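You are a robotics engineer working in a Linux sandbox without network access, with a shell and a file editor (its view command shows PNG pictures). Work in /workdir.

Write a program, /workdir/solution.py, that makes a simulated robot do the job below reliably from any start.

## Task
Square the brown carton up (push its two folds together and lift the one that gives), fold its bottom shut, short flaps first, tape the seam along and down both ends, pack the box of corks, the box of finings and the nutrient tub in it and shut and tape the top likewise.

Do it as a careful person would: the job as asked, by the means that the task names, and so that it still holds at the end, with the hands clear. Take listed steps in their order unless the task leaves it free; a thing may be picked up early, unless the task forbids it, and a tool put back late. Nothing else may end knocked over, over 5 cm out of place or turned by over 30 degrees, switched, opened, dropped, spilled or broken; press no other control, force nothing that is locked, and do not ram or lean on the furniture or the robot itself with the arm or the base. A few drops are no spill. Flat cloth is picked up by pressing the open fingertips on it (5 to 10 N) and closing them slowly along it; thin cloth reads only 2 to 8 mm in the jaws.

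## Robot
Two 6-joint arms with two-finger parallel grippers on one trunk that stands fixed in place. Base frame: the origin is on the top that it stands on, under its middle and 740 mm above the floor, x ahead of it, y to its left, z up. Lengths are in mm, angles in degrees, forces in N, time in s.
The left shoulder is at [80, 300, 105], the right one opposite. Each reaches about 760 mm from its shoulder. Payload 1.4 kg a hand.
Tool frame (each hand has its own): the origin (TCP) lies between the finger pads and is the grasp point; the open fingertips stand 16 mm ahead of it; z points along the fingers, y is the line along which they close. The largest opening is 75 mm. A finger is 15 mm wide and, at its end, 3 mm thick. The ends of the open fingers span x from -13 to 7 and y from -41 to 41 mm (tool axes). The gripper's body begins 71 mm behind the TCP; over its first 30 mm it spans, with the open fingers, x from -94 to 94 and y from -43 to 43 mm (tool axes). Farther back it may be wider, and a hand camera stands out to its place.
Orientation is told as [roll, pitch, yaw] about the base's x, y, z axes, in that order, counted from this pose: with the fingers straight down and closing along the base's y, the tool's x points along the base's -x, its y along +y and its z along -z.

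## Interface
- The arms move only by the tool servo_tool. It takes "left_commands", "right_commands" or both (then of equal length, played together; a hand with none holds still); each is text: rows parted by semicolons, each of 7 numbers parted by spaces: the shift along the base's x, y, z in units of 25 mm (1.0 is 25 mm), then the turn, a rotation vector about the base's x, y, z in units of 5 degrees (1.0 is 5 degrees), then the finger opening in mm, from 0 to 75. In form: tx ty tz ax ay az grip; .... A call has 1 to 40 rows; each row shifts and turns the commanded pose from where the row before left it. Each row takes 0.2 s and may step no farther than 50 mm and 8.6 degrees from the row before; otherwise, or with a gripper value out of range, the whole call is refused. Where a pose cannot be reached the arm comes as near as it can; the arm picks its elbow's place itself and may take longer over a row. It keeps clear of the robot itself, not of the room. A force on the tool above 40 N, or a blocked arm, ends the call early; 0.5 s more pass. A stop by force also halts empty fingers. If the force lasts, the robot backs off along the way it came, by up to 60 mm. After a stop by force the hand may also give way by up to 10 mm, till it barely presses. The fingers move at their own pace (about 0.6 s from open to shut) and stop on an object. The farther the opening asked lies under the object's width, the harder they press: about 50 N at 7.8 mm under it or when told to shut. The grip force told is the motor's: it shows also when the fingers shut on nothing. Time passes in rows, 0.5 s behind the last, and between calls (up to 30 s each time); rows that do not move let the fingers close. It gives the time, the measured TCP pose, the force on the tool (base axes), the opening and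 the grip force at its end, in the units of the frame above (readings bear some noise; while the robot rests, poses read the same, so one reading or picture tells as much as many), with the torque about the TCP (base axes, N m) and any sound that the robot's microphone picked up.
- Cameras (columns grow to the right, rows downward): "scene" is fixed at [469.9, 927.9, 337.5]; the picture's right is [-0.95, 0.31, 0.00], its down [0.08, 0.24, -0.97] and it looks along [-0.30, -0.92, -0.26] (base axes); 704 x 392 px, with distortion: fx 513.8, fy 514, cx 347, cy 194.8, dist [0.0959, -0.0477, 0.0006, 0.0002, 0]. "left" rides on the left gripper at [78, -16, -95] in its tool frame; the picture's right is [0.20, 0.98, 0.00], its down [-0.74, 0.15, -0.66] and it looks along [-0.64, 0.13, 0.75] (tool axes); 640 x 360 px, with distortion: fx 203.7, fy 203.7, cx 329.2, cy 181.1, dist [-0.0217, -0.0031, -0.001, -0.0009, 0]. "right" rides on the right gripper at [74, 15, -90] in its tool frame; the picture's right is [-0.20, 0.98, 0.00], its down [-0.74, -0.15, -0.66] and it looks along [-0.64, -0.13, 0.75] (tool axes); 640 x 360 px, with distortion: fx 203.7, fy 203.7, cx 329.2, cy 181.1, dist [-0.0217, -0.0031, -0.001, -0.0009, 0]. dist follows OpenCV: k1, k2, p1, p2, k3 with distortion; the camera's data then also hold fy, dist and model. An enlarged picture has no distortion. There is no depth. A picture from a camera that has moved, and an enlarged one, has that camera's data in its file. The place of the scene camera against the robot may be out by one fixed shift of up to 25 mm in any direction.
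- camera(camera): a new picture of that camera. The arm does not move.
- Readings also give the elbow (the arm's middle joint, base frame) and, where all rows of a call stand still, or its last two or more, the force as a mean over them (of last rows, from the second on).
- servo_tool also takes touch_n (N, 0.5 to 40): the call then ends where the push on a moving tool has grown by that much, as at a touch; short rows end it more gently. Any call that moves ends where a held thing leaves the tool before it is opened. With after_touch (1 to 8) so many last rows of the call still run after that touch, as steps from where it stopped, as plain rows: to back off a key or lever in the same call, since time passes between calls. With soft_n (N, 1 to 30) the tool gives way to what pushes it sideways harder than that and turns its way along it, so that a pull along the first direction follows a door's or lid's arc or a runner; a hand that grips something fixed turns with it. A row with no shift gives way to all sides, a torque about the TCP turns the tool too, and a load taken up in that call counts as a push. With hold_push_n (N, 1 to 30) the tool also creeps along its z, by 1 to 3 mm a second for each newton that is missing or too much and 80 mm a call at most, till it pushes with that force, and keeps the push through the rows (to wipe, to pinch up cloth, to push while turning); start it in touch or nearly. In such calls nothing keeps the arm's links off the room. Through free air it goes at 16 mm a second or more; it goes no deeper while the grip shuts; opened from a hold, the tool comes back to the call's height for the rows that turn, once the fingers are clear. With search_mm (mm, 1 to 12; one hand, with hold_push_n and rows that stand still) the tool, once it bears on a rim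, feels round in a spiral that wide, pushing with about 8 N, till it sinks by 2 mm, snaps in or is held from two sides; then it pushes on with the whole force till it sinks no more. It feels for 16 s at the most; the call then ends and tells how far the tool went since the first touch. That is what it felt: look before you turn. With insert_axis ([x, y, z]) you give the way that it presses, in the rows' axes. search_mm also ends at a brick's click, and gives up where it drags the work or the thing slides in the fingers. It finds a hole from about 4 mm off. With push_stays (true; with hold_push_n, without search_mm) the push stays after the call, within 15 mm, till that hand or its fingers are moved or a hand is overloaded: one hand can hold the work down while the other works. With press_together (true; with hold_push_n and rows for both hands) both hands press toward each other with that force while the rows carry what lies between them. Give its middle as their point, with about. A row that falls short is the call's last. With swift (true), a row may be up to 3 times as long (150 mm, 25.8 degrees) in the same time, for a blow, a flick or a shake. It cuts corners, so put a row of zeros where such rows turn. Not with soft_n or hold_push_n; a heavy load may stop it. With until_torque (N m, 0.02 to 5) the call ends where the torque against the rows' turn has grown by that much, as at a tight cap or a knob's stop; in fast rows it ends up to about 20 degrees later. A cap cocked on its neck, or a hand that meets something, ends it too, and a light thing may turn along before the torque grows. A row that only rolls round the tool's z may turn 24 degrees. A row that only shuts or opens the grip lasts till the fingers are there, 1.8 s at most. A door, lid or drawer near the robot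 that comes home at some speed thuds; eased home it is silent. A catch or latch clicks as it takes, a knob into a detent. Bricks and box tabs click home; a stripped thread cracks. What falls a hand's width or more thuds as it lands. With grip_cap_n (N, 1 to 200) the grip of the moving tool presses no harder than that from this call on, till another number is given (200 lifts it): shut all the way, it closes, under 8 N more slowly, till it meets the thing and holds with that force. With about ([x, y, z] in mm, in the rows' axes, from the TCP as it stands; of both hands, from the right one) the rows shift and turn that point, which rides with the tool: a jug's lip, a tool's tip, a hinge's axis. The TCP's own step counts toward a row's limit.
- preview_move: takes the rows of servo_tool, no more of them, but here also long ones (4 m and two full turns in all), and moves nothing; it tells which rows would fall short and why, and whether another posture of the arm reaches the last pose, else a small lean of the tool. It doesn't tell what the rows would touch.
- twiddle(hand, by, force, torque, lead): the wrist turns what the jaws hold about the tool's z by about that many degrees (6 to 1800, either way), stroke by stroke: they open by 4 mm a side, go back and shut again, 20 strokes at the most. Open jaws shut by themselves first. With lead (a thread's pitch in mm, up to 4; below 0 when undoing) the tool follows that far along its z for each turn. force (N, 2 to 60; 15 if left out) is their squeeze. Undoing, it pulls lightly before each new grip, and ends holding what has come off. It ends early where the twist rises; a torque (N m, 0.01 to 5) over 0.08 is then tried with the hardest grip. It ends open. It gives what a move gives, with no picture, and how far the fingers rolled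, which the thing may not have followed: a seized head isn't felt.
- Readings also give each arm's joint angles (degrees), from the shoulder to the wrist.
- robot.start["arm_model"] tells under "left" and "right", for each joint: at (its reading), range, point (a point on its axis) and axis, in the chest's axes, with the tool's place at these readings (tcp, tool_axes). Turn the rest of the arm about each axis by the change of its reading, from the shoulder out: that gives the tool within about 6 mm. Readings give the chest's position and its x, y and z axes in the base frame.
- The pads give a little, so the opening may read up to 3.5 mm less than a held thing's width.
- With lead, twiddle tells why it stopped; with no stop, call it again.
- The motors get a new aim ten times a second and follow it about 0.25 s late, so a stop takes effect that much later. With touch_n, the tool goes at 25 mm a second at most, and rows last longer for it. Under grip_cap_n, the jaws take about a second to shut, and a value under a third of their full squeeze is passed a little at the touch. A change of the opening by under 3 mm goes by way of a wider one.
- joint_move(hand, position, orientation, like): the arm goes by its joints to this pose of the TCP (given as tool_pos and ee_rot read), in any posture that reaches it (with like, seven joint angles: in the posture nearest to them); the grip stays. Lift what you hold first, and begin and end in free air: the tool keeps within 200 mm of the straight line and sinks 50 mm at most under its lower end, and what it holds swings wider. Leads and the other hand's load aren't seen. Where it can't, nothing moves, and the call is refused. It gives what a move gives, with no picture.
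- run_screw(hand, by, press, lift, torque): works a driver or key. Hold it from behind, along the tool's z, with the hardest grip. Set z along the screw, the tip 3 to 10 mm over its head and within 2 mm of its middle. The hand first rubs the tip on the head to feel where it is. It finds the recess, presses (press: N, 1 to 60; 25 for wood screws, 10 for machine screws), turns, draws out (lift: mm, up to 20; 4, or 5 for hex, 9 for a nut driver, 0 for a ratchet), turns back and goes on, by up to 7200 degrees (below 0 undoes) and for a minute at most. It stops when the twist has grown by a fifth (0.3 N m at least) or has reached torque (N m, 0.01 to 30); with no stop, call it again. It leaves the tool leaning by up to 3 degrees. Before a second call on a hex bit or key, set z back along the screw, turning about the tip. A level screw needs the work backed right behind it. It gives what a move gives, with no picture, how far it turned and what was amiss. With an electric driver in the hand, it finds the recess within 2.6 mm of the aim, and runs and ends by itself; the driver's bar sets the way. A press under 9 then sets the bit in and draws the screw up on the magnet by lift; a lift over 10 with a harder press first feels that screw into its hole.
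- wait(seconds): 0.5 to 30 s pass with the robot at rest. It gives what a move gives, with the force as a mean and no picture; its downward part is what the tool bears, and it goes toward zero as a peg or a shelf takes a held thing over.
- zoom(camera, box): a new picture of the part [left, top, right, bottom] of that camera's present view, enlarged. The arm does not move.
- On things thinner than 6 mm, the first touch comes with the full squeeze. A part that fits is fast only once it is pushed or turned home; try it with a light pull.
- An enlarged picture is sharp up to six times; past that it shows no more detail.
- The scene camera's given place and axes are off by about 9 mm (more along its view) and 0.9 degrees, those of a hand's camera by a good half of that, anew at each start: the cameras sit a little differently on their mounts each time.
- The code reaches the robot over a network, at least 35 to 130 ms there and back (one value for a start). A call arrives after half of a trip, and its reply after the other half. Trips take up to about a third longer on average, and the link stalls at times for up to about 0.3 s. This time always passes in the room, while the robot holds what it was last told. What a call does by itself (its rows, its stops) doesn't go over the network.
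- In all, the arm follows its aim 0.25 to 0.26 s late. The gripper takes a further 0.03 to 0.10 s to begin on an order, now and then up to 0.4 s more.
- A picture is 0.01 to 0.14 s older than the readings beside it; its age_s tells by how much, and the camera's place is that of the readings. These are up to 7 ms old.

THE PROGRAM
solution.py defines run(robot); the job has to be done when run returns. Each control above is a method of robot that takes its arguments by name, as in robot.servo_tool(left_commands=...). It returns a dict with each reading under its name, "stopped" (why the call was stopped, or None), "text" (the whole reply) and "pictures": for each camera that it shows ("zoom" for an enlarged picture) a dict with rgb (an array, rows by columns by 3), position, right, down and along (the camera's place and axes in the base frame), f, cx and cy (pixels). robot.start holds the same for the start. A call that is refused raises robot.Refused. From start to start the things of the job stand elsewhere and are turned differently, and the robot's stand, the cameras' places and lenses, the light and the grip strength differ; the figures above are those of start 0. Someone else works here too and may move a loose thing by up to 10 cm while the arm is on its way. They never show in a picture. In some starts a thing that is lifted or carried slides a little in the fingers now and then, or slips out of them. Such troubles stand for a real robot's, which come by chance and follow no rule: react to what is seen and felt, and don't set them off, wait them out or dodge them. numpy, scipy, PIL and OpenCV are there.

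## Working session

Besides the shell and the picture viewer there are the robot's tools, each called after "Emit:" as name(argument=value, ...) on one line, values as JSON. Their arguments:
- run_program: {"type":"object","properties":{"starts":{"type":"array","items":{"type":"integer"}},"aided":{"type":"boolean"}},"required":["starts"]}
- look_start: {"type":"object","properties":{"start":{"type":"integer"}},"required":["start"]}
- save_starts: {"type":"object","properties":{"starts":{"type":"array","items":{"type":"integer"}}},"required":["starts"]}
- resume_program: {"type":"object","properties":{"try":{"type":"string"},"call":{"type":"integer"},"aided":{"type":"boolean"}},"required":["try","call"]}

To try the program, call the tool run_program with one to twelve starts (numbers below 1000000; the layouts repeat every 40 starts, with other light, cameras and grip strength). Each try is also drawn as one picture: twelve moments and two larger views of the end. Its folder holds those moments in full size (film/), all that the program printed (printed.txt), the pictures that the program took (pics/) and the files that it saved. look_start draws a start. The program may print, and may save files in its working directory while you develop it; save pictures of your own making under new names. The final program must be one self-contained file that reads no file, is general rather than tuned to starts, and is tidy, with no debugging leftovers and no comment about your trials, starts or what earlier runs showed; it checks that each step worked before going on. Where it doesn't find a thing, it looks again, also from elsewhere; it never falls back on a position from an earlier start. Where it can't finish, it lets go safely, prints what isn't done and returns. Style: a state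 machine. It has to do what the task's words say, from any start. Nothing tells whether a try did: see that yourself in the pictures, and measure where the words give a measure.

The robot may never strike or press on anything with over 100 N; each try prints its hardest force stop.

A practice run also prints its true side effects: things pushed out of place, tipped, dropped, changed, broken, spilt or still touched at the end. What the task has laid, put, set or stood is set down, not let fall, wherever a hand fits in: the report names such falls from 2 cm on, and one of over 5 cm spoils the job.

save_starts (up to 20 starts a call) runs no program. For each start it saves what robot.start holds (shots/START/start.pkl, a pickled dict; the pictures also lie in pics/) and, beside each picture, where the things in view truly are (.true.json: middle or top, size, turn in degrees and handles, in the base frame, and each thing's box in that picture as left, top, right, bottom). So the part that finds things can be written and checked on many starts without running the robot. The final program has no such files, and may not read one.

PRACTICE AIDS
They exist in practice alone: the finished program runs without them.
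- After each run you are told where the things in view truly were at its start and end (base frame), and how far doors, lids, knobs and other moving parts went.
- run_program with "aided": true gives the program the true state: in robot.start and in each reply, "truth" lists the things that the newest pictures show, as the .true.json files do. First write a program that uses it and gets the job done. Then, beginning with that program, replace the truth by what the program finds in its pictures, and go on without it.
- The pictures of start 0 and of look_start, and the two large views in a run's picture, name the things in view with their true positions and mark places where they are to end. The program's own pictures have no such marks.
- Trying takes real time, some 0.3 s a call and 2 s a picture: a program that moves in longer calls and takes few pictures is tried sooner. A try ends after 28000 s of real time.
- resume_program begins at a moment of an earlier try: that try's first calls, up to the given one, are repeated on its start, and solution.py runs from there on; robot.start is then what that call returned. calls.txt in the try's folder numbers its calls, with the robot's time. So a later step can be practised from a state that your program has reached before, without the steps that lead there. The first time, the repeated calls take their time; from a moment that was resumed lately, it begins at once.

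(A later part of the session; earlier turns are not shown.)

```bash
cd /workdir; cat p/2_arms.py
```

```text
# --------------------------------------------------------------------------------------------
# The arms
# --------------------------------------------------------------------------------------------

JOINT_MIN = vec(-148, -88, -75, -88, -88, -118)
JOINT_MAX = vec(148, 118, 85, 88, 88, 118)
STIFFNESS = vec(80, 80, 80, 10, 10, 10)        # N m per radian
FLEX = vec(0, .04, .07, .15, .2, 0)            # unread give, degrees per N m
PLAY = vec(0, .04, .03, .05, .18, 0)           # unread backlash, degrees
FRICTION = vec(.35, .18, .24, .6, .8, .65)     # lag behind the command, degrees
LOAD_FRICTION = vec(.1, .1, .1, .3, .3, .3)    # further lag, degrees per N m
SAG = vec(0, 0, .22, 0, 0, 0)
LEVER = vec(7, 7, 6, 5.8, 5.8, 5.8)            # rough travel of the hand, mm per degree
CAMERA_MOUNT = {'left': (vec(78, -16, -95.5), rot([-34.38, -28.08, 74.67])),
                'right': (vec(78, 16, -95), rot([-29.48, -36.15, 96.78]))}
PAD = vec(0, 0, 12)

# The errors of one arm's model, as they lie in one vector.
OFFSETS, CAMERA_SHIFT, CAMERA_TURN = slice(0, 6), slice(6, 9), slice(9, 12)
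BASE_SHIFT, MORE_FLEX, MORE_PLAY, ERRORS = slice(12, 15), slice(15, 21), slice(21, 27), 27

BOARD_TOP, FOOT_RADIUS = 12, 55
FURNITURE = [Box(vec(0, 0, BOARD_TOP - 500), vec(4000, 4000, 1000), np.eye(3)),
             Box(vec(-650, 0, 0), vec(1000, 4000, 4000), np.eye(3)),
             Box(vec(0, 0, 20), vec(96, 96, 40), np.eye(3)),
             Box(vec(0, 0, 50), vec(70, 70, 100), np.eye(3)),
             Box(vec(-15, 0, 400), vec(70, 44, 1000), np.eye(3))]


class Arm:
    """Kinematics of one soft arm, and what it has been told so far."""

    def __init__(self, name, reading):
        self.name = name
        self.side = 1 if name == 'left' else -1
        self.shoulder = vec(60, 300 * self.side, 105)
        self.rest = Goal(vec(300, 320 * self.side, 220), tool(0, 55), 75)
        self.errors = np.zeros(ERRORS)
        self.grip, self.rows_told = 75, 0
        self.only_looks = False     # such an arm makes way for the other one
        self.let_go()
        self.read(reading)
        self.restart()
        self.last_route = [self.q]

    def let_go(self):
        self.contact = PAD          # where the hand's force acts, in the tool frame
        self.mass, self.mass_centre = 0, ZERO
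        self.held = []              # balls that cover what the hand carries

    def read(self, reading):
        q = self.reading = reading[self.name + '_joint angles']
        self.measured = vec(-self.side * q[0], q[1], q[3] - 90, q[4],
                            self.side * (q[5] - 90), -self.side * q[6])
        self.width = reading[self.name + '_gripper_width']

    def restart(self):
        """Takes the place where the arm rests for the place where it is meant to be."""
        self.q = self.measured
        self.p, self.R = self.pose()
        self.aim = self.chain(self.q)[:2]
        self.force = ZERO
        self.drift = np.zeros(6)    # the way that each joint has moved last
        self.trim = np.zeros(6)

    def chain(self, q):
        """TCP, tool axes, and a point and an axis of each joint, by the nominal model."""
        p, R, points, axes = self.shoulder, np.eye(3), [], []
        links = ((0, 0, 0), (20, 0, 0), (0, 0, 264), (245, 0, 60), (74, 0, 0), (0, 0, 0))
        for angle, link, axis in zip(q, links, (2, 1, 1, 1, 2, 0)):
            p = p + R @ link
            R = R @ (rot_x, rot_y, rot_z)[axis](angle)
            points.append(p)
            axes.append(R[:, axis])
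        return p + R @ (166.3, 0, -44), R @ TOOL_AHEAD, np.array(points), np.array(axes)

    def inverse(self, p, R):
        wrist = p - R @ (44, 0, 166.3) - self.shoulder
        swing = bearing(wrist)
        M = rot_z(-swing) @ R
        pitch = np.arctan2(-M[2, 2], M[0, 2])
        out = np.hypot(wrist[0], wrist[1]) - 20 - 74 * np.cos(pitch)
        up = wrist[2] + 74 * np.sin(pitch)
        upper, fore = 264, np.hypot(245, 60)
        bend = np.arccos(np.clip((out**2 + up**2 - upper**2 - fore**2) / (2 * upper * fore), -1, 1))
        lift = np.arctan2(out, up) - np.arctan2(fore * np.sin(bend), upper + fore * np.cos(bend))
        elbow = bend - np.arctan2(245, 60)
        return np.r_[swing, np.degrees([lift, elbow, pitch - lift - elbow,
                                        np.arcsin(np.clip(M[1, 2], -1, 1)),
                                        np.arctan2(M[1, 0], M[1, 1])])]

    def weight_torque(self, q):
        """Torque on each joint that bears the arm's own weight, N m."""
        _, R, P, axes = self.chain(q)
        centres = vec((P[1] + P[2]) / 2, (P[2] + P[3]) / 2, .25 * P[3] + .75 * P[4] + 45 * axes[4],
                      P[4] + 5 * R[:, 2], P[4] + 75 * R[:, 2])
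        beyond = np.arange(1, 6) >= np.arange(6)[:, None]
        moment = np.einsum('jm,jmk->jk', beyond * vec(1.47, .98, .47, .4, .75), centres - P[:, None])
        return .00981 * (moment[:, 0] * axes[:, 1] - moment[:, 1] * axes[:, 0])

    def unread(self, q, errors):
        """How far the joints truly stand from their readings."""
        torque = self.weight_torque(q)
        return (errors[OFFSETS] + (FLEX + errors[MORE_FLEX]) * torque
                + (PLAY + errors[MORE_PLAY]) * np.tanh(torque / .1))

    def pose(self, q=None, errors=None):
        """True TCP and tool axes at some joint readings, by default the present ones."""
        q = self.measured if q is None else q
        errors = self.errors if errors is None else errors
        p, R = self.chain(q + self.unread(q, errors))[:2]
        return p + errors[BASE_SHIFT], R

    def where(self, point=FINGERTIP):
        p, R = self.pose()
        return p + R @ point

    def mount(self, errors=None):
        errors = self.errors if errors is None else errors
        p, R = CAMERA_MOUNT[self.name]
        return p + errors[CAMERA_SHIFT], rot(errors[CAMERA_TURN]) @ R

    def camera_pose(self, q=None, errors=None):
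        (p, R), (place, axes) = self.pose(q, errors), self.mount(errors)
        return p + R @ place, R @ axes

    def joints_for(self, p, R):
        """Joint readings for a true pose, and their least distance from a limit."""
        q = self.inverse(p - self.errors[BASE_SHIFT], R)
        q = q - self.unread(q, self.errors)
        wrist_when_stretched = 105 + .45 * q[2] - q[3]
        return q, min((q - JOINT_MIN).min(), (JOINT_MAX - q).min(), wrist_when_stretched)

    def leaning(self, place, R, point=ZERO, grip=None, force=ZERO):
        """The goal with a point of the tool at a place, leant outward as far as reach demands."""
        axis = unit(np.cross(place - self.shoulder, UP))
        for angle in range(0, 60, 2):
            leant = rot(angle * axis) @ R
            if self.joints_for(place - leant @ point, leant)[1] > 6:
                break
        return Goal(place - leant @ point, leant, grip, force)

    def above(self, goal, height):
        return self.leaning(goal.p + height * UP, goal.R, grip=goal.grip)

    def aim_for(self, q, force):
        """The pose to command so that the soft joints get to q and exert a force there."""
        self.drift = np.clip(self.drift + (q - self.q) / .25, -1, 1)
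        self.q = q
        p, R, points, axes = self.chain(q)

        def torque_of(point, push):
            return (np.cross(p + R @ point - points, push) * axes).sum(1) / 1000

        # The robot takes itself for blocked where its command lies too far beyond the hand.
        pushing = torque_of(self.contact, force)
        give = norm(self.chain(q + np.degrees(pushing / STIFFNESS))[0] - p)
        pushing /= max(1, give / 125, (give - 5 * norm(force)) / 29)
        torque = pushing + torque_of(self.mass_centre, 9.81 * self.mass * UP)
        lag = FRICTION + LOAD_FRICTION * np.abs(self.weight_torque(q) - torque)
        q = q + np.degrees(torque / STIFFNESS) + FLEX * torque + self.drift * lag - SAG + self.trim
        return self.chain(np.clip(q, JOINT_MIN + .5, JOINT_MAX - .5))[:2]

    def balls(self, Q, grip=None):
        """Centres (postures x balls x 3) and radii of balls that cover the arm and its load."""
        Q = np.atleast_2d(Q) + self.errors[OFFSETS]
        centres, radii = [], []

        def turn(joint, axis):
            return rot(np.outer(Q[:, joint], np.eye(3)[axis]))

        def cover(balls):
            balls = vec(*balls)
            centres.append(p[:, None] + np.einsum('nij,kj->nki', R, balls[:, :3]))
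            radii.append(balls[:, 3])

        R = turn(0, 2)
        p, R = self.shoulder + self.errors[BASE_SHIFT] + R @ (20, 0, 0), R @ turn(1, 1)
        cover([(0, 0, z, 38) for z in (110, 160, 210, 264)])
        p, R = p + R @ (0, 0, 264), R @ turn(2, 1)
        cover([(x, 0, 60, 36) for x in (45, 95, 145, 195, 245)])
        p, R = p + R @ (245, 0, 60), R @ turn(3, 1)
        cover([(74, 0, 60, 42), (35, 0, 35, 35)])
        p, R = p + R @ (74, 0, 0), R @ turn(4, 2) @ turn(5, 0)
        cover([(x, 0, 0, 34) for x in (-10, 30, 65)])
        p, R = p + R @ (166.3, 0, -44), R @ TOOL_AHEAD
        grip = self.grip if grip is None else grip
        jaw, slide, stalk = grip / 2, 25 + .375 * grip, -16 * self.side
        finger = ((0, jaw, 10, 6), (-4, jaw + 2, -3, 7), (-16, jaw + 2, -6, 7), (-4, jaw + 5, -17, 10),
                  (-26, jaw + 5, -18, 10), (-10, jaw + 10, -35, 17), (-40, jaw + 10, -35, 17),
                  (-75, jaw + 12, -50, 18), (-10, slide, -62, 20), (-45, slide, -62, 20),
                  (-76, slide, -62, 20))
        cover([(x, side * y, z, r) for side in (1, -1) for x, y, z, r in finger]
              + [(-10, 0, -65, 20), (-76, 0, -65, 20), (88, stalk, -105, 19),
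                 (55, stalk, -108, 10), (25, stalk, -108, 10)] + self.held)
        return np.concatenate(centres, 1), np.concatenate(radii)

    def own_distance(self, centres):
        """How far the balls of the hand are from the arm's own mounting and upper arm."""
        hand, upper_arm = centres[:, 11:], centres[:, None, :4]
        mounting = Box(self.shoulder + self.errors[BASE_SHIFT] + (5, 0, -45), vec(110, 90, 170), np.eye(3))
        return np.minimum(mounting.distance(hand), norm(hand[:, :, None] - upper_arm, axis=-1).min(-1) - 38)

    def can_reach(self, goal):
        q, margin = self.joints_for(goal.p, goal.R)
        centres, radii = self.balls(q)
        return margin > 4 and (self.own_distance(centres) - radii[11:]).min() > 5

    def distance(self, points):
        centres, radii = self.balls(self.q)
        return (norm(points[..., None, :] - centres[0], axis=-1) - radii).min(-1)


class Body:
    """Moves both arms: along given ways, with forces, or round what is in the room."""

    def __init__(self, robot):
        self.robot = robot
        self.left, self.right = self.arms = Arm('left', robot.start), Arm('right', robot.start)
        self.obstacles = {}
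        self.last_sound = ''

    def other(self, arm):
        return self.right if arm is self.left else self.left

    def call(self, control, **arguments):
        try:
            reply = getattr(self.robot, control)(**arguments)
        except self.robot.Refused as refusal:
            raise Trouble(f'{control} was refused: {refusal}') from refusal
        if 'left_tool_pos' in reply:
            for arm in self.arms:
                arm.read(reply)
        for line in reply['text'].splitlines():
            if line.startswith('heard'):
                self.last_sound = line.split()[-1]
        return reply

    def wait(self, seconds):
        self.call('wait', seconds=seconds)

    def play(self, paths, hold=0, **options):
        """Runs the arms through lists of (joints, opening, force), one row for each."""
        count = max(len(path) for path in paths.values()) + hold
        rows = {arm: [] for arm in paths}
        for i in range(count):
            steps = {}
            for arm, path in paths.items():
                q, grip, force = path[min(i, len(path) - 1)]
                (p0, R0), (p, R) = arm.aim, arm.aim_for(q, force)
                steps[arm] = (p - p0) / 25, turn_of(R @ R0.T) / 5, grip
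                arm.aim, arm.only_looks = (p, R), False
            parts = 1 + int(max(max(norm(s) / 1.95, norm(t) / 1.7) for s, t, _ in steps.values()))
            for arm, (shift, turn, grip) in steps.items():
                row = ' '.join(f'{v:.5f}' for v in (*shift / parts, *turn / parts, grip))
                rows[arm] += [row] * parts
                arm.rows_told += parts
        for i in range(0, max(map(len, rows.values())), 40):
            commands = {arm.name + '_commands': ';'.join(rows[arm][i:i + 40]) for arm in paths}
            reply = self.call('servo_tool', **commands, **options)
            if reply['stopped'] or 'out of reach' in reply['text']:
                self.take_stock(paths)
                raise Trouble(f"a move ended early ({reply['stopped'] or 'out of reach'})")

    def restate_aim(self, arm):
        """Rows only tell steps; this tells the robot the pose that they are meant to add up to."""
        angles = Rotation.from_matrix(arm.aim[1] @ rot_y(180)).as_euler('xyz', degrees=True)
        with contextlib.suppress(Trouble):
            self.call('joint_move', hand=arm.name, position=arm.aim[0].tolist(), orientation=angles.tolist(),
                      like=list(arm.reading))
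            arm.rows_told = 0

    def take_stock(self, stopped):
        """A stop resets the commands of both hands; one that had no part in it presses on."""
        for arm in self.arms:
            task = Goal(arm.p, arm.R, arm.grip, arm.force)
            arm.restart()
            arm.aim, arm.rows_told = arm.aim_for(arm.q, ZERO), np.inf
            self.restate_aim(arm)
            if arm not in stopped and task.force.any():
                self.go_one(arm, task)

    def settle(self, arm):
        """Nudges the joints against their friction till the hand is where it is meant to be."""
        for _ in range(4):
            if norm(arm.pose()[0] - arm.p) < 2.5:
                break
            miss = np.clip(arm.q - arm.measured, -1, 1)
            arm.trim = arm.trim + miss * (miss * arm.drift > .8 * abs(miss))
            arm.drift = np.clip(arm.drift + miss / .1, -1, 1)
            self.play({arm: [(arm.q, arm.grip, arm.force)]})

    def go(self, left=None, right=None, step=25, turn_step=6, **options):
        """Takes each hand straight through its goal or list of goals, both in time together."""
        ways = {arm: way if isinstance(way, list) else [way]
                for arm, way in zip(self.arms, (left, right)) if way is not None}
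        paths = {arm: [] for arm in ways}
        last = {arm: Goal(arm.p, arm.R, arm.grip, arm.force) for arm in ways}
        for k in range(max(map(len, ways.values()))):
            legs, count = {}, 1
            for arm, way in ways.items():
                a = last[arm]
                b = last[arm] = Goal(*(old if new is None else new
                                       for old, new in zip(a, way[min(k, len(way) - 1)])))
                legs[arm] = a, b, turn_of(b.R @ a.R.T)
                count = max(count, norm(b.p - a.p) / step, norm(legs[arm][2]) / turn_step,
                            norm(b.force - a.force) / 3)
            for arm, (a, b, turn) in legs.items():
                for t in np.linspace(0, 1, int(count + 1.999))[1:]:
                    q, margin = arm.joints_for(a.p + (b.p - a.p) * t, rot(turn * t) @ a.R)
                    if margin < -10:
                        raise Trouble(f'the {arm.name} hand cannot reach {b.p.round()}')
                    paths[arm].append((q, b.grip, a.force + (b.force - a.force) * t))
        for arm, goal in last.items():
            arm.p, arm.R, arm.grip, arm.force = goal
        self.play(paths, **options)

    def go_both(self, pairs, **options):
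        self.go([left for left, _ in pairs], [right for _, right in pairs], **options)

    def go_one(self, arm, way, **options):
        self.go(**{arm.name: way}, **options)

    def clearance(self, arm, Q, grip=None, ignore=(), table=True):
        """For each posture, the least gap between the arm and anything else."""
        X, radii = arm.balls(Q, grip)
        boxes = FURNITURE[0 if table else 1:] + [
            box for name, box in self.obstacles.items() if name not in ignore]
        gap = np.min([box.distance(X) for box in boxes] + [self.other(arm).distance(X) - 15], 0)
        gap[:, 11:] = np.minimum(gap[:, 11:], arm.own_distance(X) + 5)
        return (gap - radii).min(1)

    def route(self, arm, end, berth):
        """Postures between which the joints can run straight without meeting anything."""
        start = arm.q
        at_start, at_end = self.clearance(arm, [start, end]) - 3

        def span(a, b):
            return norm((a - b) * LEVER, axis=-1)

        def free(a, b):
            Q = np.linspace(a, b, int(span(a, b) / 18) + 2)
            needed = np.minimum(at_start + .1 * span(Q, start), at_end + .1 * span(Q, end))
            return (self.clearance(arm, Q) > np.minimum(berth, needed)).all()

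        if free(start, end):
            return [start, end]
        chance = np.random.default_rng(0)
        stops = (start + (end - start) * chance.uniform(0, 1, (400, 1)).round(1)
                 + chance.normal(0, 1, (400, 6)) * chance.uniform(3, 35, (400, 1)))
        stops = np.clip(stops, (-100, -50, -65, -80, -75, -110), (100, 99, 77, 80, 75, 110))
        stops = stops[self.clearance(arm, stops) > berth]
        stops = stops[np.argsort(span(stops, start) + span(stops, end))]
        firsts, lasts = [], []
        for stop in (*stops[:40], *arm.last_route, *stops[40:150]):
            is_first, is_last = free(start, stop), free(stop, end)
            if is_first and is_last:
                return [start, stop, end]
            firsts += [stop] * int(is_first)
            lasts += [stop] * int(is_last)
            for a, b in ([(stop, b) for b in lasts[:6] if is_first]
                         + [(a, stop) for a in firsts[:6] if is_last]):
                if free(a, b):
                    return [start, a, b, end]
        return None

    def move(self, arm, goal):
        """Takes a hand through free air to a goal, round whatever is in its way."""
        end, margin = arm.joints_for(goal.p, goal.R)
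        if margin < -5:
            raise Trouble(f'the {arm.name} hand cannot reach {goal.p.round()}')
        grip = arm.grip if goal.grip is None else goal.grip
        arm.grip = min(arm.grip, grip)
        other, (centres, radii) = self.other(arm), arm.balls(end)
        crowded = other.only_looks and (other.distance(centres) - radii).min() < 35
        stops = None if crowded else self.route(arm, end, 22)
        if not stops and other.only_looks:
            arm.only_looks = False
            self.move(other, other.rest)
            stops = self.route(arm, end, 22)
        stops, path = stops or self.route(arm, end, 8), []
        if not stops:
            raise Trouble(f'there is no free way for the {arm.name} arm')
        for a, b in zip(stops, stops[1:]):
            path += [(q, arm.grip, ZERO) for q in np.linspace(a, b, int(norm((b - a) * LEVER) / 45) + 2)[:-1]]
        path += [(end + (path[-1][0] - end) * share, grip, ZERO) for share in (.45, .15, .04, 0)]
        arm.p, arm.R, arm.grip, arm.force = goal.p, goal.R, grip, ZERO
        arm.trim, arm.last_route = np.zeros(6), stops
        self.play({arm: path[1:]})

    def pictures(self, *arms):
        self.wait(.5)
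        return [View(self.call('camera', camera=arm.name)['pictures'][arm.name], arm, self.other(arm))
                for arm in arms]

    def face(self, arm, eye, target):
        """Brings a hand's camera to or near a place, with a target in the free part of its view."""
        place, axes = arm.mount()
        for spread in (20, 50, 100):
            options = []
            for shift, aside, roll in itertools.product(
                    np.random.default_rng(0).normal(0, spread, (12, 3)), (0, -15, 15, -35, 35), range(0, 360, 15)):
                sight = unit(target - eye - shift)
                R = (tool(bearing(sight), -np.degrees(np.arcsin(sight[2])), roll)
                     @ rot_y(aside) @ rot_x(-12) @ axes.T)
                goal = Goal(eye + shift - R @ place, R, 75)
                q, margin = arm.joints_for(goal.p, R)
                if margin > 5 and abs(q[4]) < 75:
                    options.append((norm(shift) + abs(aside) + .06 * norm((q - arm.q) * LEVER), q, goal))
            for _, q, goal in sorted(options, key=lambda option: option[0]):
                if self.clearance(arm, q, 75)[0] > 25:
                    self.move(arm, goal)
                    arm.only_looks = True
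                    if arm.rows_told > 400:
                        self.restate_aim(arm)
                    return
        raise Trouble(f'the {arm.name} camera cannot be brought to {eye.round()}')
```

```bash
cd /workdir && grep -n "^class \|    def \|^def " p/5_job.py | tr '\n' ' ' | cut -c1-4000; echo; cat lg.py
```

```text
57:class Roller: 60:    def __init__(self, body, top): 64:    def goal(self, place, lean, force=ZERO): 72:    def where(self): 75:    def to(self, x, z, lean, push=0, press=0, within=8): 93:    def ease(self, x, z, lean, press=0): 98:    def find_wall(self, expected, touch): 103:class Job: 106:    def __init__(self, robot): 118:    def run(self): 126:    def enter(self, state): 134:    def tick_off(self, step): 137:    def finish(self): 146:    def frame(self): 149:    def note_item(self, name, box): 152:    def note_gun(self, gun): 156:    def note_carton(self, carton, destination=None): 161:    def inspect(self, target, arms, eyes=EYES): 171:    def roam(self, arm): 183:    def seek(self, find, arm, views): 189:    def locate_carton(self, arms, eyes=EYES): 196:    def locate_gun(self): 200:    def is_inside(self, point): 203:    def locate_item(self, name): 205:        def look_inside(): 224:    def confirm(self, in_place, name): 231:    def approach_carton(self, left, right): 236:    def expect_arrival(self, arms, within, what): 240:    def survey(self): 258:    def free_hand(self, arm): 281:    def recover(self): 290:    def seek_gun(self): 296:    def seek_all(self): 305:    def best_grasp(self, name, box, packing=False): 330:    def reach_for(self, arm, name, goal, heights): 351:    def pick(self, name, packing=False): 371:    def parking_goal(self, name, held): 406:    def set_aside(self): 417:    def push_clear(self, name, way): 428:    def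 is_parked(self, name): 433:    def make_room(self): 451:    def measure_gun(self): 456:    def fetch_gun(self): 468:    def lay_gun(self): 482:    def shift_gun(self): 490:    def check_carton(self): 517:    def drag(self): 525:        def place(share, side): 528:        def hands(share, height=0, press=0, pull=0, extra=(ZERO, ZERO)): 545:    def square_up(self): 550:        def pusher(angle, force=0, gap=0, rise=0): 555:        def hands(angle, force): 572:    def pinch_flap(self, goal): 579:    def stand_up(self): 604:    def slide_carton(self): 619:    def fold_bottom_shorts(self): 623:        def hands(x, z, pitch): 637:    def on_far_flap(self, angle, force, gap=0, radius=55): 644:    def fold_top_shorts(self): 648:        def on_near_flap(angle, force, gap=0): 663:    def bend_far_flap(self): 676:    def on_long_flap(self, arm, x, angle, force=None, gap=0, radius=64): 689:    def fold_longs(self): 694:    def fold_bottom_longs(self): 697:        def hands(angle, force=None, gap=0): 711:    def fold_top_longs(self): 729:    def over_seam(self, height, force=0): 733:    def hold_shut(self): 745:    def hold_again(self): 751:    def check_shut(self): 761:    def take_gun(self): 769:    def tape_near_end(self): 788:    def tape_seam(self): 807:    def tape_far_end(self): 827:    def return_gun(self): 836:    def check_tape(self): 854:    def check_gun(self): 863:    def turn_over(self): 869:        def hands(frame, roll, force=7, gap=0, rise=0, heading=0, pitch=0): 888:    def pack(self): 917:def run(robot): 

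#!/usr/bin/env python3
"""lg.py RUN [FROM TO [regex]] : log lines of calls; without range the states and prints"""
import sys,re,glob
for f in sorted(glob.glob('/workdir/runs/%s/log.txt'%sys.argv[1].replace(':','*start'))):
    n=0; o=[]
    for l in open(f):
        w=l.split(); m=re.match(r'(== | +)(\d+) ',l); n=int(m[2]) if m else n
        if len(sys.argv)<3:
            if w and w[0]=='==' and w[2] not in('check_carton','make_room','fold_longs','seek_all'): o.append(w[2]+':'+w[1])
            elif 'PRINT!' in l or 'CRASH' in l: o.append('[%s]'%l[7:].strip().split(': ',1)[-1][:50])
        elif int(sys.argv[2])<=n<=int(sys.argv[3]) and re.search(sys.argv[4] if len(sys.argv)>4 else '',l):
            print(re.sub(r' (bb|fb|lb|rb|lw|rw)=(90|8[5-9])|:\d{3,4}| real.*| f\([-\d ]+\)(?= [|R])','',' '.join(w))[:190])
    if o: print(f.split('/')[-2],' '.join(o))
```

```bash
cd /workdir && sed -n '1,145p;451,490p;729,862p' p/5_job.py
```

```text
# --------------------------------------------------------------------------------------------
# The job
# --------------------------------------------------------------------------------------------

SURVEY_POSTURES = {
    'left': [(40, -5, 10, 70, -25, -60), (48, -29, 24, 58, -56, -103), (55, 5, 0, 75, -45, -100),
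             (13, -19, 6, 81, -50, -108), (2, -35, 38, 53, -40, -96), (-7, -34, 38, 69, -45, -93),
             (-6, -21, 13, 85, -44, -87), (0, 6, 3, 65, -49, -105), (-40, 4, -4, 72, -26, -107),
             (-36, -2, 11, 51, -18, -101), (-35, -6, 26, 36, -62, -72), (-21, -4, 5, 83, -46, -22),
             (-69, 27, -28, 78, 58, 80), (-55, 8, 10, 70, 53, 106), (-67, -26, 14, 82, 26, 106),
             (-19, -18, 8, 68, 41, 107), (15, -10, 15, 70, 35, 95)],
    'right': [(-20, 0, 10, 60, 15, 30), (-30, 0, 5, 78, 42, 90), (-11, -7, 17, 74, 39, 85),
              (11, -31, 30, 64, 36, 92), (9, -2, 22, 39, 60, 85), (20, -5, 5, 52, 29, 111),
              (19, 40, -53, 80, 69, 87), (28, 10, 4, 67, 39, 81), (28, -11, 11, 77, 45, 95),
              (21, -3, 7, 73, 24, 73), (37, 13, -20, 82, 10, 73), (35, -2, -11, 83, 41, 54),
              (50, 19, -16, 80, 24, 24), (42, -21, -2, 80, -4, -81), (65, 9, 8, 65, -51, -98),
              (52, -31, 29, 63, -47, -99)]}
EYES = {'left': (vec(160, 220, 370), vec(370, 250, 330)),
        'right': (vec(150, -150, 360), vec(370, -230, 330))}
END_EYES = {'left': (vec(330, 250, 360), vec(560, 290, 250)),
            'right': (vec(330, -230, 350), vec(70, -150, 280))}
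OTHER_END_EYES = {'left': (vec(600, 220, 200), vec(70, 170, 260)),
                  'right': (vec(600, -130, 220), vec(260, -120, 380))}
FAR_EYES = {'left': (vec(400, 150, 340), vec(540, 170, 270))}
GUN_EYES = {'left': (vec(420, 360, 270), vec(330, 560, 280), vec(200, 480, 320))}
ROUND_A_THING = vec((60, 70, 190), (40, -80, 190), (-60, 20, 220))

# Where the carton is put for each step, so that both hands can reach it.
SQUARING = Frame((347, -28, BOARD_TOP), 23)
CROSSWISE = Frame((328, -8, STILTS_RIM), -75)
LENGTHWISE = Frame((323, 52, STILTS_RIM), 13)
PACKING = Frame((322, 45, UPRIGHT_RIM), 10)

# The work needs the room between these two lines for itself.
WORK_RIGHT, WORK_LEFT = -290, 425

GUN_BALLS = [(80, -23, -7, 58), (150, 15, -7, 32), (182, 32, -7, 28), (-40, 0, -7, 20), (-95, 0, -7, 20)]
GUN_MASS, GUN_HANDLE = .37, 22
FOLDING = (0, 10, 20, 30, 40, 50, 60, 75, 88)

# Ways into the carton as (x, y, height, tilt); the last point is where the thing is set down.
# They leave the far end empty, where the short flap has to be bent right over.
BERTHS = {'end': [(-50, -5, 210, 0), (-55, 0, 160, 0), (-72, -5, 125, 0), (-79, -10, 87, 0)],
          'left': [(-15, -5, 200, 15), (-6, 15, 165, 18), (4, 22, 135, 22), (10, 25, 110, 26),
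                   (10, 26, 85, 26), (4, 26, 0, 26)],
          'right': [(-15, 0, 200, -8), (-6, -10, 165, -14), (5, -18, 135, -16), (12, -22, 110, -18),
                    (12, -23, 80, -18), (4, -23, 0, -18)]}

STEPS = ('squaring the carton up', 'folding the bottom shut', 'taping the bottom',
         *(f'packing the {name}' for name in ITEMS), 'folding the top shut', 'taping the top',
         'putting the tape gun back')
MOST_STATES, MOST_TROUBLES, MOST_TAPINGS = 170, 14, 3

Grasp = namedtuple('Grasp', 'merit goal width')


class Roller:
    """Steers the roller of the held tape gun in the frame of the shut carton's top."""

    def __init__(self, body, top):
        self.body, self.arm, self.top = body, body.left, top
        self.trim = ZERO

    def goal(self, place, lean, force=ZERO):
        for less in range(12):
            R = self.top.R @ rot_y(lean - less) @ tool(-90, 0)
            p = self.top(*place) - R @ self.arm.contact
            if self.arm.joints_for(p, R)[1] > 5:
                break
        return Goal(p, R, None, self.top.along(*force))

    def where(self):
        return self.top.local(self.arm.where(self.arm.contact))

    def to(self, x, z, lean, push=0, press=0, within=8):
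        """Goes to a point of the seam's plane, and makes up for drag where it exerts no force.

        A push away from the robot would slide the carton, so the right hand meets it.
        """
        against = self.top.along(-.4 * max(push, 0), 0, self.body.right.force[2])
        free = vec(abs(push) < 1.5, 1, press < 1.5)
        for _ in range(4):
            self.body.go(self.goal(vec(x, 0, z) + self.trim, lean, vec(push, 0, -press)),
                         Goal(force=against) if norm(against - self.body.right.force) > .1 else None, step=5)
            miss = vec(x, 0, z) - self.where()
            self.trim = np.clip(self.trim + np.clip(.6 * miss * free, -7, 7), -20, 20)
            if np.abs(miss * free).max() < within:
                break
        if (np.abs(miss) > (40, 25, 30)).any():
            raise Trouble('the roller of the tape gun does not follow the carton')
        return self.where()

    def ease(self, x, z, lean, press=0):
        """Takes the force off, and with it what has been added to make up for drag."""
        self.trim = self.trim * (0, 1, 0)
        self.body.go(left=self.goal(vec(x, 0, z) + self.trim, lean, -press * UP), step=5)

    def find_wall(self, expected, touch):
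        """Shifts the frame after a carton that has been felt off its place."""
        self.top = Frame(self.top(touch[0] - expected, 0, 0), self.top.yaw)


class Job:
    """A state machine: each state is a method that does its step and returns the next state."""

    def __init__(self, robot):
        self.body = Body(robot)
        self.left, self.right = self.body.arms
        self.to_do, self.troubles, self.alarmed = list(STEPS), 0, False
        self.survey_views, self.board = [], None
        self.items, self.set_down, self.packed = {}, {}, {}
        self.in_hand = self.last_moved = None
        self.gun = self.gun_home = self.gun_place = self.gun_in_hand = self.roller = None
        self.carton = self.destination = None
        self.long_flaps = {'bottom': UNCREASED, 'top': UNCREASED}
        self.least_fold, self.bends, self.tapings = 84, 0, 0

    def run(self):
        state = self.survey
        for _ in range(MOST_STATES):
            state = self.enter(state)
            if not state or self.troubles > MOST_TROUBLES:
                break
        self.finish()

    def enter(self, state):
        try:
            return state()
        except Trouble as trouble:
            print(f'{state.__name__}: {trouble}')
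            self.troubles += 1
            return {self.survey: self.survey, self.take_gun: self.seek_gun}.get(state, self.recover)

    def tick_off(self, step):
        self.to_do = [other for other in self.to_do if other != step]

    def finish(self):
        for arm in self.body.arms:
            with contextlib.suppress(Trouble):
                self.free_hand(arm)
        print('Not done: ' + ', '.join(self.to_do) if self.to_do else 'The job is done.')

    # ---- Knowing where things are ----

    @property
    def measure_gun(self):
        """The gun may slide in the fingers, so the place of its roller is taken from a picture."""
        origin, R = self.gun_in_hand = fit_held_gun(self.body.pictures(self.left), self.left)
        self.left.contact = origin + R @ GUN_ROLLER

    def fetch_gun(self):
        body, arm = self.body, self.left
        gun = self.reach_for(arm, GUN, Goal(self.gun(*GUN_GRASP), tool(self.gun.yaw + 180, 90), 56), (110, 45))
        body.go(left=Goal(grip=0))
        if abs(arm.width - GUN_HANDLE) > 6:
            raise Trouble('the tape gun is not in the fingers')
        arm.mass, arm.mass_centre, arm.held = GUN_MASS, vec(50, 0, 0), GUN_BALLS
        self.gun_in_hand = (gun.centre - arm.p) @ arm.R, arm.R.T @ gun.R
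        del body.obstacles[GUN]
        body.go(left=arm.above(Goal(arm.p, arm.R), 100), step=15)
        self.measure_gun()

    def lay_gun(self):
        body, arm = self.body, self.left
        R = self.gun_place.R @ self.gun_in_hand[1].T
        goal = Goal(self.gun_place.origin - R @ self.gun_in_hand[0], R)
        body.move(arm, arm.above(goal, 80))
        body.go(left=arm.above(goal, 25), step=12)
        body.settle(arm)
        body.go(left=goal, step=8, hold=1)
        arm.let_go()
        body.go(left=goal)
        body.go(left=Goal(grip=56))
        self.note_gun(self.gun_place)
        body.go(left=arm.above(goal, 100))

    def shift_gun(self):
        self.fetch_gun()
        self.lay_gun()
        self.locate_gun()
        return self.make_room

    # ---- Choosing the next step from what the carton looks like ----

    def check_carton(self):
    def over_seam(self, height, force=0):
        """The goal that has a finger of the right hand over each long flap."""
        return tip(self.frame(64, 0, height), tool(self.frame.yaw + 65, 51), 75, -force * UP)

    def hold_shut(self):
        """The open right hand takes over both long flaps, and the left hand leaves."""
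        body, left, right, carton = self.body, self.left, self.right, self.frame
        self.expect_arrival(body.arms, 25, 'the long flaps do not go down')
        self.long_flaps[self.carton.upper_side] = CREASED
        right.contact, x = PAD, carton.local(left.where())[0]
        body.go(right=[tip(carton(60, -45, 18), right.R), self.over_seam(22, 2), self.over_seam(8, 4),
                       self.over_seam(8, 13)], step=8, hold=1)
        body.go(left=[Goal(), tip(carton(x, 45, 25), left.R), tip(carton(x, 100, 75), left.R)], step=12)
        self.note_carton(self.carton._replace(flaps=SHUT))
        return self.check_shut

    def hold_again(self):
        """The right hand goes back onto flaps that have stayed down."""
        self.approach_carton(self.left.rest, self.over_seam(70))
        self.body.go(right=[self.over_seam(8, force) for force in (0, 4, 13)], step=8, hold=1)
        return self.check_shut

    def check_shut(self):
        self.locate_carton([self.left])
        if min(self.carton.flaps.left, self.carton.flaps.right) < 68:
            raise Trouble('a long flap has sprung up again')
        self.note_carton(self.carton._replace(flaps=SHUT))
        self.tick_off(f'folding the {self.carton.upper_side} shut')
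        return self.take_gun

    # ---- Taping ----

    def take_gun(self):
        self.fetch_gun()
        if self.left.contact[2] > 2:
            raise Trouble('the tape gun has slid toward the fingertips')
        self.roller = Roller(self.body, Frame(self.frame(0, 0, 3), self.frame.yaw))
        self.body.move(self.left, self.roller.goal(vec(-150, 0, 40), 12))
        return self.tape_near_end

    def tape_near_end(self):
        body, roller = self.body, self.roller
        self.tapings += 1
        body.go(right=Goal(force=-21 * UP))
        body.go(left=roller.goal(vec(-144, 0, -50), 6), step=12)
        self.measure_gun()
        roller.to(-138, -56, 6, within=4)
        roller.to(-128, -56, 6, push=1.5)
        roller.to(-123, -56, 6, push=3)
        for z, lean in ((-56, 6), (-43, 6), (-29, 10), (-16, 15)):
            roller.to(-122, z, lean, push=6.5)
        self.measure_gun()
        roller.find_wall(-123, roller.to(-122, -12, 20, push=2))
        roller.to(-123, -2, 20, push=1.5)
        roller.to(-122, 11, 20, within=4)
        roller.to(-113, 15, 20, within=5)
        roller.to(-104, 15, 20, within=5)
        return self.tape_seam

    def tape_seam(self):
        """Once the roller bears on the seam, the right hand moves over to the carton's edge."""
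        body, roller, top = self.body, self.roller, self.roller.top
        roller.to(-103, 9, 20, press=3)
        roller.to(-100, 9, 20, press=7)
        roller.to(-88, 9, 20, press=8)
        roller.to(-76, 9, 20, press=8)
        roller.ease(-72, 9, 16, press=4)
        lifted, beside = tool(top.yaw + 65, 38), tool(min(top.yaw + 80, 95), 28)
        body.go(right=[tip(top(64, 0, 3), lifted), tip(top(70, -10, 25), lifted)], step=8, hold=2)
        body.go(right=[tip(top(50, -55, 25), beside, 60), tip(top(30, -58, 2), beside),
                       tip(top(30, -58, 0), beside, 60, -14 * UP)], step=10, hold=2)
        for x in range(-58, 100, 25):
            roller.to(x, 9, 20 + .2 * max(x, 0), press=8, within=12)
        self.measure_gun()
        roller.to(100, 9, 46, press=7, within=6)
        roller.ease(106, 12, 52)
        return self.tape_far_end

    def tape_far_end(self):
        """Rolls the tape down the far end, and tips the gun till its blade cuts."""
        body, roller = self.body, self.roller
        self.long_flaps[self.carton.upper_side] = TAPED
        body.go(right=Goal(force=-20 * UP))
        roller.to(122, 11, 56, within=6)
        roller.to(131, 1, 56, within=5)
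        roller.to(129, -12, 56, within=4)
        roller.find_wall(123, roller.to(123, -12, 56, push=-3))
        for z in (-13, -27, -41, -54, -64):
            roller.to(122, z, 56, push=-7.5)
        body.last_sound = ''
        for lean in (48, 42, 36):
            roller.to(122, -62, lean, push=-7, within=14)
            if body.last_sound == 'snap':
                break
        roller.ease(126, -62, lean)
        body.go(left=[roller.goal(vec(153, 0, -50), lean), roller.goal(vec(156, 20, 38), 22)], step=12)
        return self.return_gun

    def return_gun(self):
        top, R = self.roller.top, self.right.R
        self.body.go(right=[Goal(), tip(top(30, -58, 25), R), tip(top(10, -150, 40), tool(75, 35))], step=12)
        if self.carton.upright:
            self.gun_place = self.gun_home
        self.measure_gun()
        self.lay_gun()
        return self.check_tape

    def check_tape(self):
        views = self.locate_carton(self.body.arms, END_EYES)
        bare = bare_spots(views, self.frame)
        if bare:
            bare = bare_spots(views + self.locate_carton(self.body.arms, OTHER_END_EYES), self.frame)
        if not bare:
            self.tick_off(f'taping the {self.carton.upper_side}')
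        elif self.tapings < MOST_TAPINGS:
            print(f'The {self.carton.upper_side} lacks tape at {bare} spots.')
            if bare > 12 and self.long_flaps[self.carton.upper_side] == TAPED:
                self.long_flaps[self.carton.upper_side] = CREASED
                return self.check_carton
            return self.hold_again
        elif bare > 3:
            return None
        self.note_carton(self.carton._replace(flaps=SHUT))
        return self.check_gun if self.carton.upright else self.turn_over

    def check_gun(self):
        self.locate_gun()
        if not self.gun.near(self.gun_home, 25, 12):
            return self.shift_gun
        self.tick_off('putting the tape gun back')
        return None

    # ---- Turning over and packing ----
```

```bash
cd /workdir && ./lg.py 067:3021; ./lg.py 067:3030; ./lg.py 067:3024; grep -c "REFUSED" runs/067*/log.txt
```

```text
067_start3021 survey:0 drag:150 drag:170 square_up:191 stand_up:221 fold_bottom_shorts:243 slide_carton:263 fold_bottom_longs:286 hold_shut:295 check_shut:298 take_gun:304 tape_near_end:319 tape_seam:341 tape_far_end:364 return_gun:380 check_tape:393 turn_over:405 pack:426 pack:452 pack:475 fold_top_shorts:509 bend_far_flap:525 fold_top_longs:537 hold_shut:544 check_shut:547 take_gun:553 [the tape gun has slid toward the fingertips] seek_gun:565 check_shut:586 take_gun:592 tape_near_end:605 tape_seam:623 [a move ended early (out of reach)] recover:633 check_tape:683 [The top lacks tape at 11 spots.] hold_again:703 check_shut:710 take_gun:716 tape_near_end:730 tape_seam:749 [a move ended early (out of reach)] recover:758 check_tape:808 [The top lacks tape at 11 spots.] hold_again:828 check_shut:835 take_gun:841 tape_near_end:853 tape_seam:871 [a move ended early (out of reach)] recover:881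 check_tape:931 [taping the top, putting the tape gun back]
067_start3030 survey:0 drag:150 drag:170 square_up:191 stand_up:221 fold_bottom_shorts:244 slide_carton:263 fold_bottom_longs:287 hold_shut:296 check_shut:299 take_gun:305 tape_near_end:321 [a move ended early (stopped in row 8 (left hand): ] recover:327 fold_bottom_longs:405 hold_shut:414 check_shut:417 take_gun:423 tape_near_end:435 [a move ended early (stopped in row 8 (left hand): ] recover:441 fold_bottom_longs:521 hold_shut:530 check_shut:533 take_gun:539 tape_near_end:554 [a move ended early (stopped in row 8 (left hand): ] recover:560 fold_bottom_longs:638 hold_shut:647 check_shut:650 take_gun:657 tape_near_end:669 [a move ended early (stopped in row 8 (left hand): ] recover:675 shift_gun:744 [the left hand cannot reach [224. 486. 142.]] recover:745 fold_bottom_longs:808 hold_shut:817 check_shut:820 take_gun:827 [a move ended early (stopped in row 37 (left hand):] seek_gun:843 check_shut:866 take_gun:873 [a move ended early (stopped in row 37 (left hand):] seek_gun:891 [STOPPED at seek_gun]
067_start3024 survey:0 drag:153 drag:174 square_up:195 stand_up:224 fold_bottom_shorts:246 slide_carton:266 fold_bottom_longs:288 hold_shut:297 check_shut:300 take_gun:306 tape_near_end:318 tape_seam:336 tape_far_end:356 return_gun:371 check_tape:381 turn_over:393 pack:414 pack:438 pack:461 fold_top_shorts:495 bend_far_flap:511 fold_top_longs:521 hold_shut:528 check_shut:531 take_gun:538 [the tape gun has slid toward the fingertips] seek_gun:550 check_shut:573 take_gun:579 [a move ended early (stopped in row 15 (left hand):] seek_gun:597 check_shut:610 take_gun:616 tape_near_end:629 tape_seam:647 tape_far_end:666 return_gun:681 check_tape:693 check_gun:706 [The job is done.]
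runs/067_start3020/log.txt:0
runs/067_start3021/log.txt:0
runs/067_start3022/log.txt:0
runs/067_start3023/log.txt:0
runs/067_start3024/log.txt:0
runs/067_start3027/log.txt:0
runs/067_start3028/log.txt:0
runs/067_start3030/log.txt:0
```

```bash
cd /workdir && ./lg.py 067:3021 623 634; echo; ./lg.py 067:3030 316 329; grep -m3 -n "out of reach" runs/067_start3021/*.txt | cut -c1-400
```

```text
623 tape_near_end L(221 29 132) e(3 -1 2) r(0 -1 0) w21.8 | bt=89 ft=90 lt=90 rt=90 C(319 53 64) y11
== 623 tape_seam t=1215
624 tape_seam L(221 27 131) e(1 -3 7) r(-1 -1 -1) w21.8 F(0 0 -3) | bt=90 ft=90 lt=90 rt=90 C(319 53 64) y11 rip
625 tape_seam L(221 29 131) e(-2 -3 6) r(-1 0 -1) w21.8 F(0 0 -7) | bt=90 ft=90 lt=90 rt=90 C(319 53 64) y11
626 tape_seam L(225 32 131) e(-13 -3 6) r(-1 2 -1) w21.8 F(0 0 -8) | bt=90 ft=90 lt=90 rt=90 C(319 54 64) y11
627 tape_seam L(226 32 131) e(-18 -2 6) r(-1 3 -2) w21.8 F(0 0 -8) | bt=90 ft=90 lt=90 rt=90 C(319 54 64) y11
628 tape_seam L(230 33 131) e(-21 -2 6) r(-1 3 -2) w21.8 F(0 0 -8) | bt=90 ft=90 lt=90 rt=90 C(319 54 64) y11 rip
>> left hand out of reach, approached as far as the arm can: row 4 (row 4: the arm would meet the other arm; short by 4.0 mm and 0.0 degrees)
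632 take_stock R(386 54 115) e(-1 -3 -10) r(-1 2 0) w74.6 F(0 0 -21) | bt=90 ft=90 lt=90 rt=90 C(319 54 64) y11
632 tape_seam L(240 33 132) e(2 -1 2) r(0 -1 0) w21.8 | bt=90 ft=90 lt=90 rt=90 C(319 54 64) y11
PRINT! tape_seam: a move ended early (out of reach)
== 633 recover t=1226

316 reach_for L(372 570 22) e(0 0 1) r(0 0 0) w55.6 | ft=2 C(317 57 138) y12
317 fetch_gun L(372 571 20) e(0 1 0) r(0 0 -1) w21.9 | ft=2 C(317 57 138) y12
318 fetch_gun L(380 576 121) e(7 5 1) r(2 -1 -1) w21.9 | ft=2 C(317 57 138) y12
# fit_held_gun 189 30 -11 s0.84 0s
321 take_gun L(177 18 233) e(2 -1 1) r(0 -1 0) w21.9 | ft=1 C(316 57 138) y13
== 321 tape_near_end t=663
322 tape_near_end R(385 60 189) e(3 -2 -11) r(-2 0 0) w74.8 F(0 0 -21) | ft=1 C(316 57 138) y13
>> stopped in row 8 (left hand): the arm was blocked; the commanded pose is now the measured one
326 take_stock R(385 59 189) e(3 -2 -10) r(-2 0 0) w74.5 F(0 0 -21) | ft=1 C(317 56 138) y13
326 tape_near_end L(181 40 121) e(1 4 -3) r(1 0 0) w21.9 | ft=1 C(317 56 138) y13
PRINT! tape_near_end: a move ended early (stopped in row 8 (left hand): the arm was blocked; the commanded pose is now the measured one)
== 327 recover t=671
329 free_hand L(185 41 121) e(4 1 0) r(0 -1 0) w21.9 | ft=1 C(317 56 138) y13
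runs/067_start3021/log.txt:454:   >> left hand out of reach, approached as far as the arm can: row 4 (row 4: the arm would meet the other arm; short by 4.0 mm and 0.0 degrees)
runs/067_start3021/log.txt:457:PRINT! tape_seam: a move ended early (out of reach)
runs/067_start3021/log.txt:552:   >> left hand out of reach, approached as far as the arm can: row 4 (row 4: the arm would meet the other arm; short by 4.0 mm and 0.0 degrees)
runs/067_start3021/printed.txt:2:tape_seam: a move ended early (out of reach)
runs/067_start3021/printed.txt:4:tape_seam: a move ended early (out of reach)
runs/067_start3021/printed.txt:6:tape_seam: a move ended early (out of reach)
```

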